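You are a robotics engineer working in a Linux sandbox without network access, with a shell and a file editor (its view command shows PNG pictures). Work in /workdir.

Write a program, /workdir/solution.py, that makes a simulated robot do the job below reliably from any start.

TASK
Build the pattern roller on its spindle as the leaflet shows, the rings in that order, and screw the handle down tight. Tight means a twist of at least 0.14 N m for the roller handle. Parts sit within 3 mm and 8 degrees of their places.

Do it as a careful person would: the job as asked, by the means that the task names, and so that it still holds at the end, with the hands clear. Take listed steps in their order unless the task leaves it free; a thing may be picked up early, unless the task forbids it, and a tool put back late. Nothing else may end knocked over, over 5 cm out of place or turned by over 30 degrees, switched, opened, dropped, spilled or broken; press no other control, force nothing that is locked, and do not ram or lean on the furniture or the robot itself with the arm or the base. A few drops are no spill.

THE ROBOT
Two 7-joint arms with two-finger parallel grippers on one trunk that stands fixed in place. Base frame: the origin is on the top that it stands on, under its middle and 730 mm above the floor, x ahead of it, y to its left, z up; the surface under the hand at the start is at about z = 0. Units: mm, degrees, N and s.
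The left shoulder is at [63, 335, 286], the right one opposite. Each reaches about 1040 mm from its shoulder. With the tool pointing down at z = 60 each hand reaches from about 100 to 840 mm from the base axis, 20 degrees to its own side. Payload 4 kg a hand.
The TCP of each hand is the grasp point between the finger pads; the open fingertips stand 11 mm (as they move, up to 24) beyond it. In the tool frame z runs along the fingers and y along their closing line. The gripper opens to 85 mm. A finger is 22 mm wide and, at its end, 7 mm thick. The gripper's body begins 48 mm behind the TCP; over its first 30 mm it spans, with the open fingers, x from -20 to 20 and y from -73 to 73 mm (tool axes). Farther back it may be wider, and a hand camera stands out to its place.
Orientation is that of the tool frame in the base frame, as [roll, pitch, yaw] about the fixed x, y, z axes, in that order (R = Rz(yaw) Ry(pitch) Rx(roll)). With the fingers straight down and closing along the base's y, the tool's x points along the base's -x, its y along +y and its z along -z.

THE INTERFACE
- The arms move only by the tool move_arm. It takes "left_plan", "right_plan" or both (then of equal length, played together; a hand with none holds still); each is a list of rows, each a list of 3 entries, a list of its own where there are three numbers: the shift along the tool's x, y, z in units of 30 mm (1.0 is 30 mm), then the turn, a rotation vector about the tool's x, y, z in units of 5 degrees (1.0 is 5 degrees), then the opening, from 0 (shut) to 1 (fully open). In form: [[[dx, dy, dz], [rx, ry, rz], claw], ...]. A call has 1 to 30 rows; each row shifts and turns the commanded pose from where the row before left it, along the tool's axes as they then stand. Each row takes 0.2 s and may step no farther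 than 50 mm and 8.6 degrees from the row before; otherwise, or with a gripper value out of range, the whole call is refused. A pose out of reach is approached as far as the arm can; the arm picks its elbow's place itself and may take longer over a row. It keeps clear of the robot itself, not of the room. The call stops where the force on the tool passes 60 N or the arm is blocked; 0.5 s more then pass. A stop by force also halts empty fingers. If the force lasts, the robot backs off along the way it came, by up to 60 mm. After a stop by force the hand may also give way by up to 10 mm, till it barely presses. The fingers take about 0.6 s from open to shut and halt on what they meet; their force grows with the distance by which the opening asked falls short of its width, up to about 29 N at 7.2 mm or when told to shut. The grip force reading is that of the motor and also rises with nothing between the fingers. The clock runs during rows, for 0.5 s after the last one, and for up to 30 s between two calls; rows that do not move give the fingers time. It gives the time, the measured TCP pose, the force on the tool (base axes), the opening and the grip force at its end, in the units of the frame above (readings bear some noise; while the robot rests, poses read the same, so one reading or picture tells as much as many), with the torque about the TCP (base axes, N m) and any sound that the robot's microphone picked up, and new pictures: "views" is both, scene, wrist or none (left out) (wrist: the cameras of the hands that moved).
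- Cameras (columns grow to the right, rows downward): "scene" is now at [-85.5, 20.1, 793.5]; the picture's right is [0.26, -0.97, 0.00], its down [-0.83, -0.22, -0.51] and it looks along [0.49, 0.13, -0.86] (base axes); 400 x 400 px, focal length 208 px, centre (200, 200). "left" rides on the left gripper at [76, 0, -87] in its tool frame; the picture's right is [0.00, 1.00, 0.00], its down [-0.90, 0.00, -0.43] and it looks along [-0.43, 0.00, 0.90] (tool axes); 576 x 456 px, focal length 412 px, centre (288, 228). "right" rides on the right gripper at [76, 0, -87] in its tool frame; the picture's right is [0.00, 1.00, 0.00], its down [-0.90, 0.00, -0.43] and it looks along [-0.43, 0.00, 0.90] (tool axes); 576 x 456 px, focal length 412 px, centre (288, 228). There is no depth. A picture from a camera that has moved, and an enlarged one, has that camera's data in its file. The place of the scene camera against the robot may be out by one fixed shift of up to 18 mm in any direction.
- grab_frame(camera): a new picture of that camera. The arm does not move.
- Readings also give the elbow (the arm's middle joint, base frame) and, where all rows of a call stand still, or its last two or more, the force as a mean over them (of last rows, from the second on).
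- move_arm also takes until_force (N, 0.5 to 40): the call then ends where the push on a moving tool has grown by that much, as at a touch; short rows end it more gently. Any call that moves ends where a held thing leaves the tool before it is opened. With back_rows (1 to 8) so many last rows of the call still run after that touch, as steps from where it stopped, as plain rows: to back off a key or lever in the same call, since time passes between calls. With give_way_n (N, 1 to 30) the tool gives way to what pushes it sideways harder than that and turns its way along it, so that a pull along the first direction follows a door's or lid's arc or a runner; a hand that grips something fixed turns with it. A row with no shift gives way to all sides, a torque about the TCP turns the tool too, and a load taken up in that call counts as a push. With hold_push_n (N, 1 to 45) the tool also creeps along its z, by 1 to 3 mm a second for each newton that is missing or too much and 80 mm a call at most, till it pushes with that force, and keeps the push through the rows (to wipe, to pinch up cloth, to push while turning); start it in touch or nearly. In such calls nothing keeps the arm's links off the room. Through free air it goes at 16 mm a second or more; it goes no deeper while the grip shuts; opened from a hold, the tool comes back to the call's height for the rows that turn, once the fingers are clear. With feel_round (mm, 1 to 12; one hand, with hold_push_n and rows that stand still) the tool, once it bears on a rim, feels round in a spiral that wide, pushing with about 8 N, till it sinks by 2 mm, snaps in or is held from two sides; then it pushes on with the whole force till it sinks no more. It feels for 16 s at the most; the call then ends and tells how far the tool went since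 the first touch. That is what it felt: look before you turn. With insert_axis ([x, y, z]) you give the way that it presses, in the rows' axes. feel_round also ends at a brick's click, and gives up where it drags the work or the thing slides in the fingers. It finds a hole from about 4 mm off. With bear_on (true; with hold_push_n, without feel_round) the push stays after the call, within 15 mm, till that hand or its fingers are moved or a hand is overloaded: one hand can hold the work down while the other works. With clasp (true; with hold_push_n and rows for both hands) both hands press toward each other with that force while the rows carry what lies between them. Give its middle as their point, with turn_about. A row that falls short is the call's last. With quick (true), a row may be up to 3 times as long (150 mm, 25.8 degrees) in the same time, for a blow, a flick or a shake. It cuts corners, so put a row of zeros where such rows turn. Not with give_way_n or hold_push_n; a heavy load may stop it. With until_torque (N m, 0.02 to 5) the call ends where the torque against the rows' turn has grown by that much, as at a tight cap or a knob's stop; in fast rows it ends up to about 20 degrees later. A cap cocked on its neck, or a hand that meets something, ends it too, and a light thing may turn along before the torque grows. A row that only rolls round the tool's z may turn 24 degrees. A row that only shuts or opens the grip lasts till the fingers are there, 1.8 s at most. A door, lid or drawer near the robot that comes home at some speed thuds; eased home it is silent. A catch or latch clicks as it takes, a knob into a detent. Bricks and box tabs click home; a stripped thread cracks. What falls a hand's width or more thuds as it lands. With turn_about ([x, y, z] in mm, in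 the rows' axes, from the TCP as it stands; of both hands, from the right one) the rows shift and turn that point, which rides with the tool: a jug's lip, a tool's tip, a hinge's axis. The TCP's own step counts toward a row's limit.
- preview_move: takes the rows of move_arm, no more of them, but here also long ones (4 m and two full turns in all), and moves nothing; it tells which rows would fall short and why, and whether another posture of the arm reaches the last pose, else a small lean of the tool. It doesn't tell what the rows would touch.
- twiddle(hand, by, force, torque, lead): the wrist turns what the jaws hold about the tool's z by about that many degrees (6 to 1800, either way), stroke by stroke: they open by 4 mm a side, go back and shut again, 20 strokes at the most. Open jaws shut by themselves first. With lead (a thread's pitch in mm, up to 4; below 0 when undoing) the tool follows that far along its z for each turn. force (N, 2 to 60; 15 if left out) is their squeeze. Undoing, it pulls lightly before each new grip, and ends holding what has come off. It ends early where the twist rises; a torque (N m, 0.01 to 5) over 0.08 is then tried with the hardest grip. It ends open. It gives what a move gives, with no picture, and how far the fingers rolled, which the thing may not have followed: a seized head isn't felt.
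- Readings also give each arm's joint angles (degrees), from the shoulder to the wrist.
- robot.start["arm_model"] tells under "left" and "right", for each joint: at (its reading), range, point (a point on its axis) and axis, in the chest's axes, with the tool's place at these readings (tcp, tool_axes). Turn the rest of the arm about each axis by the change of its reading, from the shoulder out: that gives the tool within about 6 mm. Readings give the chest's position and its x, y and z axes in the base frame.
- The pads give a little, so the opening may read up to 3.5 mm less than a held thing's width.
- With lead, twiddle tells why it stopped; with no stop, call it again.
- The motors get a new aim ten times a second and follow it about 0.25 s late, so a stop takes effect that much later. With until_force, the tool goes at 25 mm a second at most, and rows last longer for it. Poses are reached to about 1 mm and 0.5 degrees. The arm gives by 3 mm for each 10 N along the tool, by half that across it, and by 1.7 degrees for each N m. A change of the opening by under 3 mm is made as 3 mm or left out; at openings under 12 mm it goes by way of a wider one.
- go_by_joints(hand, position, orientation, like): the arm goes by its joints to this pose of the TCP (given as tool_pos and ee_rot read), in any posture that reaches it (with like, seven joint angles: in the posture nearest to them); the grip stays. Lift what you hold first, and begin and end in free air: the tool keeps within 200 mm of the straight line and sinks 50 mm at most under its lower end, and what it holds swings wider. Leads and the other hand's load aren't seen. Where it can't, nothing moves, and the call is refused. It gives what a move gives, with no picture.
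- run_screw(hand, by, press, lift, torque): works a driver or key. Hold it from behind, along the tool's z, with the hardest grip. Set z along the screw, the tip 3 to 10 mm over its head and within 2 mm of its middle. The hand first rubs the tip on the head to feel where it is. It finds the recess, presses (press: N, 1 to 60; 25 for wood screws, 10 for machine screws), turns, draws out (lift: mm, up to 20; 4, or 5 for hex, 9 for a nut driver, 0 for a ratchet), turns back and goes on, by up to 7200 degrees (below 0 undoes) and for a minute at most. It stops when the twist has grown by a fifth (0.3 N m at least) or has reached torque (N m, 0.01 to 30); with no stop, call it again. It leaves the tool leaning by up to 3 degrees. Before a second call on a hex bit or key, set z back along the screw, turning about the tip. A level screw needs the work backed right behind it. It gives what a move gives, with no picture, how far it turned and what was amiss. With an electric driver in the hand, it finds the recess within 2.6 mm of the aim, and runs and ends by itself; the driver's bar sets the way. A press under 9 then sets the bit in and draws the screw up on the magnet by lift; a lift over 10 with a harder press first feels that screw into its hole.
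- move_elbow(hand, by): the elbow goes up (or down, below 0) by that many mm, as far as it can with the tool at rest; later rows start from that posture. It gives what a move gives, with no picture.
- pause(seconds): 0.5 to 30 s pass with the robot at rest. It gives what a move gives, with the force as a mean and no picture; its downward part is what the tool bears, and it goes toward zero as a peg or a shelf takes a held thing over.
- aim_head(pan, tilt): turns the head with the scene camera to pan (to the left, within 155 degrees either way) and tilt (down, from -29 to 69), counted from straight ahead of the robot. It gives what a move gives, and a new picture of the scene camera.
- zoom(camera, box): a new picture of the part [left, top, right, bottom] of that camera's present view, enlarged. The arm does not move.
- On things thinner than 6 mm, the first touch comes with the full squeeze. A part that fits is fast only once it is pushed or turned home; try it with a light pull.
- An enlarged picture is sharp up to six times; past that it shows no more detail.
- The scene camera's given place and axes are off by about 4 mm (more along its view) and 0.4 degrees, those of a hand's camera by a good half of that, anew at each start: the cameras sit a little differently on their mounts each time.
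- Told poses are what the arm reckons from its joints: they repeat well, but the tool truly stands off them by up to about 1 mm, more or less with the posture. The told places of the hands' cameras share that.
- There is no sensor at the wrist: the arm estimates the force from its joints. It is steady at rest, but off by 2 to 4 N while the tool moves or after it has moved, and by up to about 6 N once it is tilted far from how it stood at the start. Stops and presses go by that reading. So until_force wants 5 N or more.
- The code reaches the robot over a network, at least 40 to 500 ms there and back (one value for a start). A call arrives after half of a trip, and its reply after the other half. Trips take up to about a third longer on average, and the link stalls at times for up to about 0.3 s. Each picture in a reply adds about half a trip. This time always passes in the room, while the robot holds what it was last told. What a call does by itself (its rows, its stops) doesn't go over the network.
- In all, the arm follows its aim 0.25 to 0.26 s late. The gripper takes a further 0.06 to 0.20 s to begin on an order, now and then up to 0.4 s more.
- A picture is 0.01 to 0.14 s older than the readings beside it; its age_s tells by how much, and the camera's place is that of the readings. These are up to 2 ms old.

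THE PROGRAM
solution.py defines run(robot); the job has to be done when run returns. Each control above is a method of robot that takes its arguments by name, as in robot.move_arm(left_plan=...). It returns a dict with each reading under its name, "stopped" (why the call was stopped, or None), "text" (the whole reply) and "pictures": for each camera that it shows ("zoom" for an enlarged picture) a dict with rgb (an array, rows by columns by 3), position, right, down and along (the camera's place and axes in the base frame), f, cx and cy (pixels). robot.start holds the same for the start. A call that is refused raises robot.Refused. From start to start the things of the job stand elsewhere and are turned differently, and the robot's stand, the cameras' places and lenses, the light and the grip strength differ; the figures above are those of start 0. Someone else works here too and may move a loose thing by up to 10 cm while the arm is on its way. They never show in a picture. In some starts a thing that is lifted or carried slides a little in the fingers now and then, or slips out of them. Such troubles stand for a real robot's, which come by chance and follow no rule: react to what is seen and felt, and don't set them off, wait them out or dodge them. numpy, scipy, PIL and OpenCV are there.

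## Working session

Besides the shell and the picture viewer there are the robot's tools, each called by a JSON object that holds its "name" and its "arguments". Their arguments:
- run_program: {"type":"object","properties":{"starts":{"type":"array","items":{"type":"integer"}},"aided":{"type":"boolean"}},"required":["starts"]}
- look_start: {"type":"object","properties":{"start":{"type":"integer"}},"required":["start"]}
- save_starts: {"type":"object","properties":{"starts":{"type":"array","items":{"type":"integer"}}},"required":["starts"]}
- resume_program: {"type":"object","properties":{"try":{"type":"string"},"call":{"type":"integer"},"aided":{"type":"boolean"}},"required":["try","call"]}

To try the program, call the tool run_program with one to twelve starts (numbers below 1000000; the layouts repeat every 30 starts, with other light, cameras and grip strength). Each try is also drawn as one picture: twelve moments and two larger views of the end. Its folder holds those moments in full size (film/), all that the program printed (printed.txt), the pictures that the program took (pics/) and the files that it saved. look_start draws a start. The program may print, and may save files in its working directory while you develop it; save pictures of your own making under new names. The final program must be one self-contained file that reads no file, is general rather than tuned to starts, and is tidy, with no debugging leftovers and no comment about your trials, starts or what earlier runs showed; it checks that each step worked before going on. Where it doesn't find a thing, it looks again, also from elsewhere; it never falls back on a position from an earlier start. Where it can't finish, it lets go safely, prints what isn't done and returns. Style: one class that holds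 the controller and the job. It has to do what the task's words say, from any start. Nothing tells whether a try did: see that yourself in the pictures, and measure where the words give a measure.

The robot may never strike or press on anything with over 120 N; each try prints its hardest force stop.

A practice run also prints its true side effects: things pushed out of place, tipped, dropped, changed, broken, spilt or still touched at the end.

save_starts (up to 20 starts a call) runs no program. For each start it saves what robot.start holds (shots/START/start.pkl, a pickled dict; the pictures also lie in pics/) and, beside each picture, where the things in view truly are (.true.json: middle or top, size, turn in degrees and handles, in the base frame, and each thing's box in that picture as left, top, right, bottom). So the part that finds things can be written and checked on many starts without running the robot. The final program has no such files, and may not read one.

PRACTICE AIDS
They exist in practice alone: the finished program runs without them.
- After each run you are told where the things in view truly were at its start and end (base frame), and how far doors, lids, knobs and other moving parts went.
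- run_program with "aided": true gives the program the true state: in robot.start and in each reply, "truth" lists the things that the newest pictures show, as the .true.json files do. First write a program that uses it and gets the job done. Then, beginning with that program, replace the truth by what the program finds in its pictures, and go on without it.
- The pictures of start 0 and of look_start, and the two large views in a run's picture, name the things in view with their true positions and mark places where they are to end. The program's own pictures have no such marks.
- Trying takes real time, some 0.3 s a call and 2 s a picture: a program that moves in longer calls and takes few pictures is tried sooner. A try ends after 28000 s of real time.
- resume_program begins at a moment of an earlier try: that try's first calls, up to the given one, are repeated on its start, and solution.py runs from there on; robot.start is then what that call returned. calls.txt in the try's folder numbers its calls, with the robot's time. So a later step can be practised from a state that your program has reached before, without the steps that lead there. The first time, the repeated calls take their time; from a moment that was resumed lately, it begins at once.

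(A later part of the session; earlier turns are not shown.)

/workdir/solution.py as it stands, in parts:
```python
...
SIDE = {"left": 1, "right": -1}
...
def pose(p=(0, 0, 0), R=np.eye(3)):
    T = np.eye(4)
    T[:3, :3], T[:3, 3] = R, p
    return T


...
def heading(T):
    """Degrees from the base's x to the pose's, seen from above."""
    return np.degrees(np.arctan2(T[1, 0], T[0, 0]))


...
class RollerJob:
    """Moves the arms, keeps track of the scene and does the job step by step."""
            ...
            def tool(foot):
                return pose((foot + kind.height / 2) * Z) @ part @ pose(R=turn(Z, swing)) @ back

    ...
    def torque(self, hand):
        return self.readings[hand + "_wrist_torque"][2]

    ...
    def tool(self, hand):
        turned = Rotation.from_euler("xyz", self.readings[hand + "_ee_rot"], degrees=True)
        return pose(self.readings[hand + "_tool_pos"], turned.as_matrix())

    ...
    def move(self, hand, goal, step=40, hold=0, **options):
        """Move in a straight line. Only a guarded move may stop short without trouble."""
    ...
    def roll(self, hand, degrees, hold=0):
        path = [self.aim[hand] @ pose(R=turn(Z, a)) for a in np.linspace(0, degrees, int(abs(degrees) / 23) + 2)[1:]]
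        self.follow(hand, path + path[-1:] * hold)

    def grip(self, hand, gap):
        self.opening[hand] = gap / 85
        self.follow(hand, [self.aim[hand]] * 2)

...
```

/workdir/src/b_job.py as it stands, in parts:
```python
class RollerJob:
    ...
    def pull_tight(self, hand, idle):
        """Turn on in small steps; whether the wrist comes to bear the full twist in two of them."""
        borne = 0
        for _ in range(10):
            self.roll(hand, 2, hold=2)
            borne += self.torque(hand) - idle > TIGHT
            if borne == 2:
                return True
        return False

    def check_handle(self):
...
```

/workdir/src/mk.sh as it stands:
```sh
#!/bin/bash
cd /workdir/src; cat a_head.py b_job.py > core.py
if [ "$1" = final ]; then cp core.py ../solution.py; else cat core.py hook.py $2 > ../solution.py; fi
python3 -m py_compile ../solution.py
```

```bash
cd /workdir && for r in runs/023_start9[0-9] runs/023_start10[056]; do echo $r; awk '/#### step 11/,0' $r/log.txt | grep -E "twist|roll|pull_tight|grip" | tail -16 | cut -c1-110; done | head -170
```

```text
runs/023_start90
 742.0 grip 46 tq -0.15 err [ 0.12 -1.23  3.42] z 278.9 F [-0.5, -0.1, 0.4] gap 45.6
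 747.9 grip 12 tq -0.16 err [ 0.2  -1.17  3.48] z 279.2 F [-0.6, 0.2, -0.1] gap 24.0
 753.1 twist -124.4 tq -0.21 False yaw -48.7 err [-0.33 -0.62  3.61] z 278.7 F [-2.1, -0.2, -0.2] gap 24.0
 754.5 grip 46 tq -0.14 err [-0.43 -0.82  4.31] z 279.4 F [-1.6, -0.4, -0.5] gap 45.6
 764.8 grip 12 tq -0.1 err [-0.13 -1.37  4.83] z 279.6 F [-2.3, -0.2, 0.1] gap 24.0
 769.8 twist -125.2 tq 0.05 False yaw -48.4 err [-0.6  -1.02  4.96] z 279.1 F [-0.7, 0.5, 1.3] gap 24.0
 771.0 grip 46 tq -0.14 err [ 0.7  -1.52  5.06] z 279.2 F [-0.7, -0.3, 1.4] gap 45.6
 779.0 grip 12 tq -0.12 err [ 0.27 -1.15  5.23] z 280.2 F [-1.4, -0.4, -0.2] gap 24.0
 780.2 twist 22.7 tq -0.18 True yaw 120.5 err [0. 0. 0.] z 280.1 F [-1.8, -0.6, 0.0] gap 24.0
 781.4 roll tq -0.11 yaw 118.8
 782.6 roll tq -0.06 yaw 117.0
 783.8 roll tq 0.24 yaw 115.4
 785.1 roll tq 0.26 yaw 113.5
 785.1 pull_tight True idle -0.15
 786.3 grip 46 tq -0.14 err [-0.2  0.1  0. ] z 280.1 F [-0.8, -0.3, 0.3] gap 45.6
 791.0   fit on_spindle [94] 0.81 [342.54  76.15 245.26] lean 0.1 truth roller d=[-0.46  0.15  0.26] tilt 0 ya
runs/023_start91
 754.7 roll tq 0.27 yaw 26.4
 755.9 roll tq 0.3 yaw 24.5
 757.1 roll tq 0.33 yaw 22.7
 758.2 roll tq 0.36 yaw 21.0
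 759.4 roll tq 0.41 yaw 19.0
 759.4 pull_tight False idle 0.02
 761.2 grip 46 tq -0.1 err [-0.6 -0.8  0.2] z 278.3 F [1.8, -0.3, 2.3] gap 45.6
 770.7 grip 12 tq 0.14 err [-0.19  0.23  0.22] z 279.1 F [1.3, 0.8, 1.8] gap 24.6
 771.6 twist 96.3 tq -0.01 True yaw -163.5 err [0. 0. 0.] z 279.1 F [1.4, 0.5, 0.7] gap 24.2
 772.8 roll tq -0.02 yaw -165.4
 773.9 roll tq 0.36 yaw -166.8
 775.1 roll tq 0.7 yaw -168.2
 776.3 roll tq 0.8 yaw -170.0
 776.3 pull_tight True idle -0.015000000000000001
 777.6 grip 46 tq 0.14 err [-0.2  0.4  0. ] z 279.1 F [2.9, -0.5, 1.5] gap 45.6
 782.8   fit on_spindle [87] 0.79 [343.4  -24.27 245.6 ] lean 0.8 truth roller d=[0.4  0.73 0.6 ] tilt 0 yaw -
runs/023_start92
 847.7 roll tq 0.2 yaw 115.9
 848.9 roll tq 0.14 yaw 114.0
 850.2 roll tq 0.25 yaw 112.0
 851.4 roll tq 0.4 yaw 109.8
 851.4 pull_tight False idle -0.055
 852.7 grip 46 tq 0.02 err [-0.6  0.  -0.2] z 279.7 F [-1.7, 0.0, 0.0] gap 45.8
 858.4 grip 12 tq 0.1 err [-0.13 -0.75  0.48] z 279.9 F [-1.6, -0.2, -0.3] gap 24.5
 859.4 twist 100.5 tq -0.18 True yaw -163.8 err [0. 0. 0.] z 279.9 F [-1.3, -0.7, -1.0] gap 24.1
 860.7 roll tq -0.05 yaw -165.5
 862.1 roll tq -0.09 yaw -167.4
 863.3 roll tq 0.21 yaw -169.1
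 864.6 roll tq 0.53 yaw -170.7
 865.8 roll tq 0.52 yaw -172.5
 865.8 pull_tight True idle -0.045
 867.7 grip 46 tq 0.07 err [-0.4  0.1  0. ] z 279.9 F [-0.8, -1.2, 0.2] gap 45.8
 872.4   fit on_spindle [98] 0.84 [341.45 125.81 245.49] lean 0.7 truth roller d=[-1.55  0.81  0.49] tilt 0 ya
runs/023_start93
 790.0 twist 127.7 tq 0.02 False yaw -160.2 err [-0.33  2.22  3.68] z 277.8 F [1.1, -0.9, -1.9] gap 24.0
 792.3 grip 46 tq -0.06 err [-0.23  2.12  4.68] z 278.8 F [1.1, 0.5, 0.0] gap 45.6
 803.5 grip 12 tq -0.03 err [-0.59  2.35  5.34] z 279.7 F [-0.5, 1.6, 0.9] gap 24.0
 808.7 twist 128.2 tq -0.01 False yaw -159.8 err [-0.5   0.81  5.18] z 278.9 F [1.0, 0.0, 1.7] gap 24.0
 810.3 grip 46 tq -0.15 err [-0.5   1.71  5.28] z 279.0 F [0.8, 0.6, 1.2] gap 45.6
 821.6 grip 12 tq -0.08 err [-0.81  0.86  5.33] z 278.4 F [-0.2, 2.2, 1.0] gap 24.0
 823.3 twist -13.5 tq -0.05 True yaw 0.7 err [0. 0. 0.] z 278.3 F [-0.2, 1.0, -0.1] gap 24.0
 824.7 roll tq 0.13 yaw -0.8
 826.1 roll tq 0.25 yaw -2.7
 827.5 roll tq 0.24 yaw -4.6
 828.9 roll tq 0.27 yaw -6.6
 830.3 roll tq 0.31 yaw -8.7
 831.7 roll tq 0.39 yaw -10.4
 831.7 pull_tight True idle -0.08
 833.3 grip 46 tq 0.0 err [ 0.1  0.7 -0.1] z 278.2 F [1.6, 2.3, 0.9] gap 45.6
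 838.2   fit on_spindle [89] 0.80 [343.35 -76.42 245.81] lean 0.6 truth roller d=[ 0.35 -1.42  0.81] tilt 0 ya
runs/023_start95
 716.6 twist -122.0 tq -0.13 False yaw -48.7 err [0.71 0.38 4.11] z 279.0 F [-1.3, 1.7, -0.3] gap 24.1
 718.0 grip 46 tq -0.09 err [0.61 0.18 4.11] z 279.0 F [-0.1, 0.6, -0.5] gap 45.9
 728.0 grip 12 tq -0.08 err [0.11 0.13 3.99] z 278.8 F [-0.9, -1.4, 1.5] gap 24.1
 733.2 twist -123.5 tq 0.13 False yaw -48.6 err [-0.63  0.54  4.11] z 278.3 F [-2.1, -0.2, -0.1] gap 24.1
 734.4 grip 46 tq -0.15 err [-0.03 -0.06  4.71] z 278.9 F [-0.8, -0.3, -0.6] gap 45.9
 744.3 grip 12 tq -0.02 err [-0.32 -0.12  5.15] z 279.7 F [-0.3, -0.6, -0.6] gap 24.1
 745.7 twist 12.7 tq -0.09 True yaw 110.1 err [0. 0. 0.] z 279.6 F [0.5, 0.9, 1.5] gap 24.1
 746.9 roll tq -0.06 yaw 108.0
 748.2 roll tq 0.05 yaw 106.2
 749.4 roll tq 0.24 yaw 104.9
 750.6 roll tq 0.23 yaw 103.0
 751.8 roll tq 0.36 yaw 101.0
 753.0 roll tq 0.39 yaw 99.0
 753.0 pull_tight True idle -0.07500000000000001
 754.5 grip 46 tq -0.19 err [-0.3  0.4  0. ] z 279.6 F [-0.3, 0.7, 0.9] gap 46.9
 759.3   fit on_spindle [92] 0.84 [344.03  25.88 245.36] lean 0.5 truth roller d=[1.03 0.88 0.36] tilt 0 yaw -
runs/023_start96
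 926.0 grip 46 tq 0.0 err [-0.4  0.5  0.1] z 278.8 F [0.0, 1.3, -1.7] gap 46.0
 935.2 grip 12 tq 0.12 err [-0.28  0.38 -0.32] z 279.0 F [1.0, -0.1, -0.5] gap 23.9
 940.5 twist -54.1 tq -0.01 False yaw 20.5 err [ 0.11  0.89 -0.09] z 278.6 F [0.1, -1.2, -0.5] gap 23.9
 942.3 grip 46 tq 0.02 err [0.21 0.89 0.11] z 278.8 F [-0.7, -1.6, -1.3] gap 46.0
 948.8 grip 12 tq 0.06 err [-0.52  1.12  0.23] z 278.9 F [-0.7, -1.4, -1.4] gap 23.9
 954.0 twist -54.4 tq 0.0 False yaw 20.3 err [-0.35  1.45  0.46] z 278.5 F [0.6, -4.5, -2.1] gap 23.9
 955.5 grip 46 tq 0.19 err [0.55 2.05 1.16] z 279.2 F [0.1, -1.4, -2.0] gap 46.0
 961.9 grip 12 tq 0.12 err [0.32 2.18 0.78] z 278.8 F [0.6, -0.5, -1.8] gap 23.9
 967.6 twist -48.4 tq 0.2 True yaw 28.6 err [0. 0. 0.] z 278.3 F [2.0, -1.9, -2.5] gap 23.9
 969.0 roll tq 0.12 yaw 27.1
 970.5 roll tq 0.28 yaw 25.4
 971.9 roll tq 0.42 yaw 23.6
 973.3 roll tq 0.42 yaw 21.4
 973.3 pull_tight True idle 0.035
 974.8 grip 46 tq 0.05 err [ 0.2 -0.4  0.1] z 278.4 F [0.1, -1.6, -1.1] gap 46.0
 978.3   fit on_spindle [106] 0.82 [343.56  25.03 245.56] lean 0.9 truth roller d=[0.56 0.03 0.56] tilt 0 yaw 
runs/023_start98
 802.8 grip 12 tq 0.01 err [-1.21 -0.41  2.94] z 279.4 F [-0.6, 0.6, -0.1] gap 23.9
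 809.7 twist -67.2 tq 0.04 False yaw 2.6 err [-0.54 -0.58  3.07] z 278.9 F [-0.4, 0.9, 0.1] gap 23.9
 811.3 grip 46 tq 0.15 err [-0.34 -0.58  2.97] z 278.8 F [-0.7, 0.6, -0.2] gap 45.5
 819.0 grip 12 tq 0.02 err [-0.4  -0.69  3.67] z 279.8 F [-1.9, -0.2, 1.8] gap 23.9
 824.8 twist -66.9 tq 0.03 False yaw 2.7 err [-1.05 -0.1   3.89] z 279.4 F [-0.9, 0.7, 0.6] gap 23.9
 826.4 grip 46 tq 0.05 err [-1.15  0.    3.89] z 279.4 F [-0.4, 0.5, 0.1] gap 45.5
 832.9 grip 12 tq 0.15 err [-0.53  0.01  3.86] z 279.9 F [-1.3, -0.3, 0.4] gap 23.9
 838.1 twist -57.4 tq 0.07 True yaw 14.7 err [0. 0. 0.] z 279.6 F [-0.3, 0.2, -0.5] gap 23.9
 839.6 roll tq -0.07 yaw 12.8
 841.0 roll tq 0.22 yaw 10.7
 842.5 roll tq 0.36 yaw 9.2
 843.9 roll tq 0.53 yaw 7.2
 845.4 roll tq 0.5 yaw 5.5
 845.4 pull_tight True idle 0.045
 847.0 grip 46 tq -0.04 err [-0.2  0.1  0. ] z 279.6 F [-0.7, 0.8, 0.3] gap 46.1
 850.8   fit on_spindle [89] 0.83 [344.19 -24.65 245.43] lean 0.8 truth roller d=[1.19 0.35 0.43] tilt 0 yaw -
runs/023_start99
 758.5 twist -126.6 tq -0.05 False yaw -48.7 err [-0.01 -0.22  3.32] z 279.3 F [0.3, 1.9, -2.6] gap 23.9
 760.1 grip 46 tq 0.05 err [ 0.09 -1.62  3.12] z 279.1 F [-0.1, -0.8, -2.4] gap 45.6
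 766.4 grip 12 tq 0.0 err [ 0.01 -1.2   3.7 ] z 279.8 F [1.5, -0.3, -2.7] gap 23.9
 771.9 twist -127.4 tq 0.13 False yaw -48.7 err [ 0.44 -0.87  3.83] z 279.3 F [-1.5, 2.5, -1.7] gap 23.9
 773.3 grip 46 tq 0.0 err [ 0.74 -1.37  4.13] z 279.6 F [1.2, -0.1, -2.4] gap 45.6
 784.2 grip 12 tq 0.02 err [ 0.43 -1.64  4.04] z 279.3 F [2.3, -1.2, -2.1] gap 23.9
 791.0 twist -127.5 tq 0.17 False yaw -48.4 err [ 0.01 -1.12  4.37] z 279.0 F [-0.4, 2.7, -1.9] gap 23.9
 792.4 grip 46 tq 0.11 err [ 0.61 -1.12  4.47] z 279.1 F [0.3, 0.2, -1.5] gap 45.6
 798.6 grip 12 tq 0.16 err [ 0.74 -1.8   4.54] z 279.4 F [-0.3, 0.5, -1.8] gap 23.9
 800.5 twist -4.5 tq 0.06 True yaw 99.4 err [0. 0. 0.] z 279.3 F [0.7, -1.8, -2.3] gap 23.9
 801.9 roll tq 0.2 yaw 97.9
 803.2 roll tq 0.55 yaw 96.2
 804.6 roll tq 0.54 yaw 94.2
 804.6 pull_tight True idle -0.005
 806.2 grip 46 tq 0.15 err [-0.3 -0.3  0. ] z 279.3 F [-0.2, -0.9, -2.1] gap 45.6
 811.3   fit on_spindle [89] 0.84 [293.29  26.32 246.09] lean 0.4 truth roller d=[0.29 1.32 1.09] tilt 0 yaw -
runs/023_start100
 889.0 grip 46 tq -0.13 err [-2.03 -0.21  4.49] z 280.6 F [1.2, 0.9, 0.3] gap 45.6
 895.4 grip 12 tq -0.04 err [-2.84 -0.31  4.34] z 280.2 F [0.4, -0.1, -0.4] gap 24.1
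 901.0 twist -118.7 tq 0.09 True yaw -49.0 err [0. 0. 0.] z 279.7 F [2.1, 0.6, 0.7] gap 24.1
 902.4 roll tq 0.05 yaw -50.7
 903.8 roll tq 0.09 yaw -52.7
 905.2 roll tq 0.25 yaw -54.6
 906.6 roll tq 0.18 yaw -56.4
 908.0 roll tq 0.24 yaw -58.5
 909.4 roll tq 0.25 yaw -60.5
 910.9 roll tq 0.24 yaw -62.5
 912.3 roll tq 0.55 yaw -64.4
 913.7 roll tq 0.23 yaw -66.3
 915.1 roll tq 0.43 yaw -68.2
 915.1 pull_tight True idle -0.045
 916.5 grip 46 tq 0.05 err [-0.1 -0.1 -0.1] z 279.6 F [0.6, 0.1, 0.7] gap 45.6
 919.8   fit on_spindle [98] 0.79 [344.56 -24.51 245.48] lean 0.8 truth roller d=[1.56 0.49 0.48] tilt 0 yaw -
runs/023_start105
 770.0 twist -100.2 tq 0.01 False yaw -25.6 err [-1.8   0.1   3.12] z 278.9 F [1.6, 1.8, 0.2] gap 24.1
 771.4 grip 46 tq 0.02 err [-2.2  -0.5   2.92] z 278.7 F [0.8, -0.2, 1.0] gap 46.1
 779.9 grip 12 tq 0.09 err [-1.7  -0.11  3.47] z 279.2 F [-0.4, 1.3, 0.2] gap 24.1
 784.9 twist -100.3 tq 0.18 False yaw -25.3 err [-1.23  0.1   3.6 ] z 278.7 F [1.5, 1.0, -1.1] gap 24.1
 786.1 grip 46 tq 0.12 err [-1.23  0.1   3.6 ] z 278.7 F [0.5, 0.5, -0.4] gap 46.1
 795.5 grip 12 tq 0.07 err [-1.34  0.18  3.31] z 278.7 F [0.3, 1.0, 1.3] gap 24.1
 798.0 twist 15.8 tq 0.01 True yaw 110.8 err [0. 0. 0.] z 278.7 F [0.2, 0.4, 0.6] gap 24.1
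 799.1 roll tq 0.05 yaw 109.0
 800.3 roll tq 0.18 yaw 107.2
 801.5 roll tq 0.36 yaw 105.4
 802.7 roll tq 0.47 yaw 103.2
 803.9 roll tq 0.31 yaw 101.2
 805.0 roll tq 0.45 yaw 99.2
 805.0 pull_tight True idle -0.01
 806.6 grip 46 tq 0.15 err [-0.1  0.5 -0.1] z 278.6 F [0.6, 0.5, 0.2] gap 46.1
 811.2   fit on_spindle [101] 0.83 [343.1   25.36 245.63] lean 0.5 truth roller d=[0.1  0.36 0.63] tilt 0 yaw 
```

```bash
cd /workdir && grep "#### step 1[12]" runs/023_start92/log.txt runs/021_start84/log.txt runs/023_start93/log.txt; tail -12 runs/023_start92/calls.txt | cut -c1-200; tail -22 runs/021_start84/calls.txt | cut -c1-160; cat src/x1.py | head -40
```

```text
runs/023_start92/log.txt: 665.8 #### step 11 tightening the handle call 410
runs/023_start92/log.txt: 867.7 #### step 12 seeing the handle seated call 516
runs/021_start84/log.txt: 626.7 #### step 11 tightening the handle call 372
runs/021_start84/log.txt:1023.3 #### step 12 clearing the hands call 602
runs/023_start93/log.txt: 649.8 #### step 11 tightening the handle call 364
runs/023_start93/log.txt: 833.3 #### step 12 seeing the handle seated call 447
509 858.4 s move_arm
510 859.4 s move_arm
511 860.7 s move_arm
512 862.1 s move_arm
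513 863.3 s move_arm
514 864.6 s move_arm
515 865.8 s move_arm
516 867.7 s move_arm
517 872.4 s go_by_joints
518 872.5 s zoom
519 872.8 s zoom
520 878.8 s go_by_joints
582 994.2 s zoom
583 996.2 s move_arm
584 997.5 s go_by_joints
585 997.8 s zoom
586 999.9 s move_arm
587 1001.6 s go_by_joints
588 1005.4 s move_arm
589 1006.4 s move_arm
590 1007.5 s move_arm
591 1008.7 s move_arm
592 1009.9 s move_arm
593 1011.1 s move_arm
594 1012.3 s move_arm
595 1013.9 s move_arm
596 1014.9 s move_arm
597 1016.3 s move_arm
598 1017.7 s move_arm
599 1019.1 s move_arm
600 1021.0 s go_by_joints
601 1021.3 s zoom
602 1023.3 s move_arm
603 1028.4 s go_by_joints

def run(robot):
    J = RollerJob.__new__(RollerJob); _J[0] = J
    J.robot = robot; J.readings = dict(robot.start); J.aim = {h: J.tool(h) for h in SIDE}; J.opening = {h: 46/85 for h in SIDE}
    J.out = {'right'}; J.held = {}; h = 'right'
    J.spindle = {h: pose((343.6, 24.2, 0))}
    def st(tag): L(tag, 'j', J.readings[h + '_joint angles'], 'elb', J.readings[h + '_elbow'], 'F', J.readings[h + '_force'], 'T', J.readings[h + '_wrist_torque'], D(J.tool(h)))
    st('start')
    for s in ():
        v = []
        for i in range(8): J.note(robot.pause(seconds=s)); v.append(J.torque(h))
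        L('pause', s, v, np.std(v))
    v = []
    for i in range(1): J.follow(h, [J.aim[h]] * 10); v.append(J.torque(h))
    L('rows', v, np.std(v))
    L(J.readings['text'])
    base = pose((343.6, 24.2, 278), turn(Z, D(J.tool(h))[5] + 180) @ DOWN)
    J.move(h, base)
    for i in range(12):
        back = -90 * ((SIDE[h] * J.wrist(h) + 135) // 90)
        J.roll(h, back, hold=1); st('back %d' % back)
        miss = base[:3, 3] - J.tool(h)[:3, 3]; miss[2] = 0
        J.grip(h, 0); st('grip')
        path = [J.aim[h] @ pose(PITCH * a / 360 * Z, turn(Z, a)) for a in np.linspace(0, 180, 23)[1:]]
        r = J.follow(h, path, until_torque=0.25); st('turned %s' % bool(r))
        if r:
            for k in range(12):
                J.roll(h, 1.0, hold=2); v = [J.torque(h)]
                for i in range(3): J.note(robot.pause(seconds=0.5)); v.append(J.torque(h))
                L('   step', D(J.tool(h))[5], v, '%.2f' % np.mean(v))
                if np.mean(v) > .6: break
            if np.mean(v) > .25: J.grip(h, 46); st('open'); break
        J.grip(h, 46); st('open')
```

```bash
cd /workdir && cat > src/x4.py <<'EOF'

def run(robot):
    J = RollerJob.__new__(RollerJob); _J[0] = J
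    J.robot = robot; J.readings = dict(robot.start); J.aim = {h: J.tool(h) for h in SIDE}
    h = min(SIDE, key=lambda h: abs(J.tool(h)[1, 3])); J.opening = {k: 12/85 if k == h else 1 for k in SIDE}
    J.out = {h}; J.held = {}
    w = lambda a: (a + 45) % 90 - 45
    def st(tag):
        tr = robot.grab_frame(camera='scene')['truth'] + robot.grab_frame(camera=h)['truth']
        rings = {round(x['centre'][2]): w(x['yaw']) for x in tr if 'ring' in x['name'] and x['centre'][2] > 90}
        g = lambda k: next((x['yaw'] for x in tr if k in x['name']), None)
        print(tag, 'yaw %.1f tq %.2f' % (heading(J.tool(h)), J.torque(h)), 'sp', g('spindle'), 'bd', g('ware board'), 'handle', g('roller handle'), 'collar', g('collar'), [int(rings[k]) for k in sorted(rings)])
    st('start')
    for i in range(10):
        J.roll(h, -1.5, hold=2); st('back')
    J.grip(h, 46); st('open')
    J.move(h, pose(70 * Z) @ J.aim[h]); st('up')
EOF
src/mk.sh dev x4.py
```

```text
(no output)
```

{"name": "resume_program", "arguments": {"try": "023_start92", "call": 515, "aided": true}}

```text
start 92: the program ran to its end; ended at 887 s after 38 calls; force stops 0; side effects: none; picture: runs/026_start92/film.png
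truly, at the start (base frame, mm): blue guide ring middle [225.0, -67.0, 17.0], turned 124.0 degrees; leaf pattern ring middle [254.0, 152.0, 20.0], turned -127.0 degrees; daisy pattern ring middle [371.0, 45.0, 20.0], turned 33.0 degrees; wave pattern ring middle [269.0, 286.0, 20.0], turned 63.0 degrees; leaf pattern ring middle [475.0, 94.0, 20.0], turned -60.0 degrees; daisy pattern ring middle [343.0, 222.0, 20.0], turned -90.0 degrees; wave pattern ring middle [229.0, 30.0, 20.0], turned -113.0 degrees; blue guide ring middle [353.0, 350.0, 15.0], turned -118.0 degrees; brass collar middle [402.0, 162.0, 17.0], turned 98.0 degrees; roller handle middle [452.0, 8.0, 24.0], turned 143.0 degrees; pattern roller leaflet middle [619.0, 393.0, 133.0], turned -87.0 degrees; green guide ring middle [433.0, 305.0, 17.0], turned -90.0 degrees; roller spindle middle [343.0, 125.0, 121.0], turned -90.0 degrees; green guide ring middle [433.0, -55.0, 17.0], turned -90.0 degrees; pattern roller ware board middle [343.0, 125.0, 34.0], turned -90.0 degrees
truly, at the end (base frame, mm): blue guide ring middle [343.0, 125.0, 196.0], turned -178.0 degrees; leaf pattern ring middle [343.0, 125.0, 108.0], turned 2.0 degrees; daisy pattern ring middle [343.0, 125.0, 123.0], turned 93.0 degrees; leaf pattern ring middle [343.0, 125.0, 153.0], turned -88.0 degrees; daisy pattern ring middle [343.0, 125.0, 168.0], turned -177.0 degrees; wave pattern ring middle [343.0, 125.0, 138.0], turned 1.0 degrees; blue guide ring middle [343.0, 125.0, 96.0], turned -176.0 degrees; brass collar middle [343.0, 125.0, 206.0], turned 48.0 degrees; roller handle middle [343.0, 125.0, 245.0], turned -69.0 degrees; roller spindle middle [343.0, 125.0, 121.0], turned -88.0 degrees; pattern roller ware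 board middle [343.0, 125.0, 34.0], turned -90.0 degrees; green guide ring middle [433.0, -55.0, 17.0], turned -90.0 degrees; green guide ring middle [433.0, 305.0, 17.0], turned -90.0 degrees
start yaw -172.5 tq 0.52 sp -93.0 bd -90.0 handle -81.0 collar 38.0 [-2, -4, -4, -6, -6, -6, -7]
back yaw -172.0 tq 0.11 sp -92.0 bd -90.0 handle -81.0 collar 38.0 [-1, -4, -4, -6, -6, -5, -7]
back yaw -170.6 tq -0.01 sp -92.0 bd -90.0 handle -80.0 collar 39.0 [-1, -3, -3, -5, -5, -4, -6]
back yaw -168.8 tq 0.01 sp -90.0 bd -90.0 handle -78.0 collar 41.0 [1, -1, -1, -3, -3, -3, -4]
back yaw -167.5 tq -0.02 sp -89.0 bd -90.0 handle -77.0 collar 42.0 [2, 0, 0, -2, -2, -1, -3]
back yaw -166.0 tq -0.17 sp -88.0 bd -90.0 handle -76.0 collar 44.0 [4, 1, 1, -1, -1, 0, -1]
back yaw -164.9 tq -0.34 sp -87.0 bd -90.0 handle -75.0 collar 44.0 [4, 1, 1, -1, 0, 1, -1]
back yaw -163.7 tq -0.37 sp -87.0 bd -90.0 handle -74.0 collar 45.0 [4, 2, 2, 0, 0, 1, 0]
back yaw -162.0 tq -0.43 sp -87.0 bd -90.0 handle -73.0 collar 46.0 [4, 2, 2, 0, 1, 2, 1]
back yaw -160.7 tq -0.29 sp -87.0 bd -90.0 handle -71.0 collar 47.0 [4, 2, 2, 1, 1, 2, 1]
back yaw -159.0 tq -0.23 sp -87.0 bd -90.0 handle -70.0 collar 47.0 [4, 2, 3, 1, 2, 3, 2]
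open yaw -158.6 tq 0.00 sp -88.0 bd -90.0 handle -69.0 collar 48.0 [4, 2, 3, 1, 2, 3, 2]
up yaw -158.6 tq -0.25 sp -88.0 bd -90.0 handle -69.0 collar 48.0 [4, 2, 3, 1, 2, 3, 2]
```

```bash
cd /workdir && python3 - <<'EOF'
p='src/b_job.py'; s=open(p).read()
old="""            if borne == 2:
                return True
"""
new="""            if borne == 2:
                self.roll(hand, -4.5, hold=1)       # unwinds the wrist and takes up the spindle's play in its block
                return True
"""
assert s.count(old)==1
open(p,'w').write(s.replace(old,new))
EOF
src/mk.sh final && diff solution.py dev/final_025.py; awk 'length>120' solution.py | wc -l; cp solution.py dev/final_027.py
```

```text
684d683
<                 self.roll(hand, -4.5, hold=1)       # unwinds the wrist and takes up the spindle's play in its block
0
```

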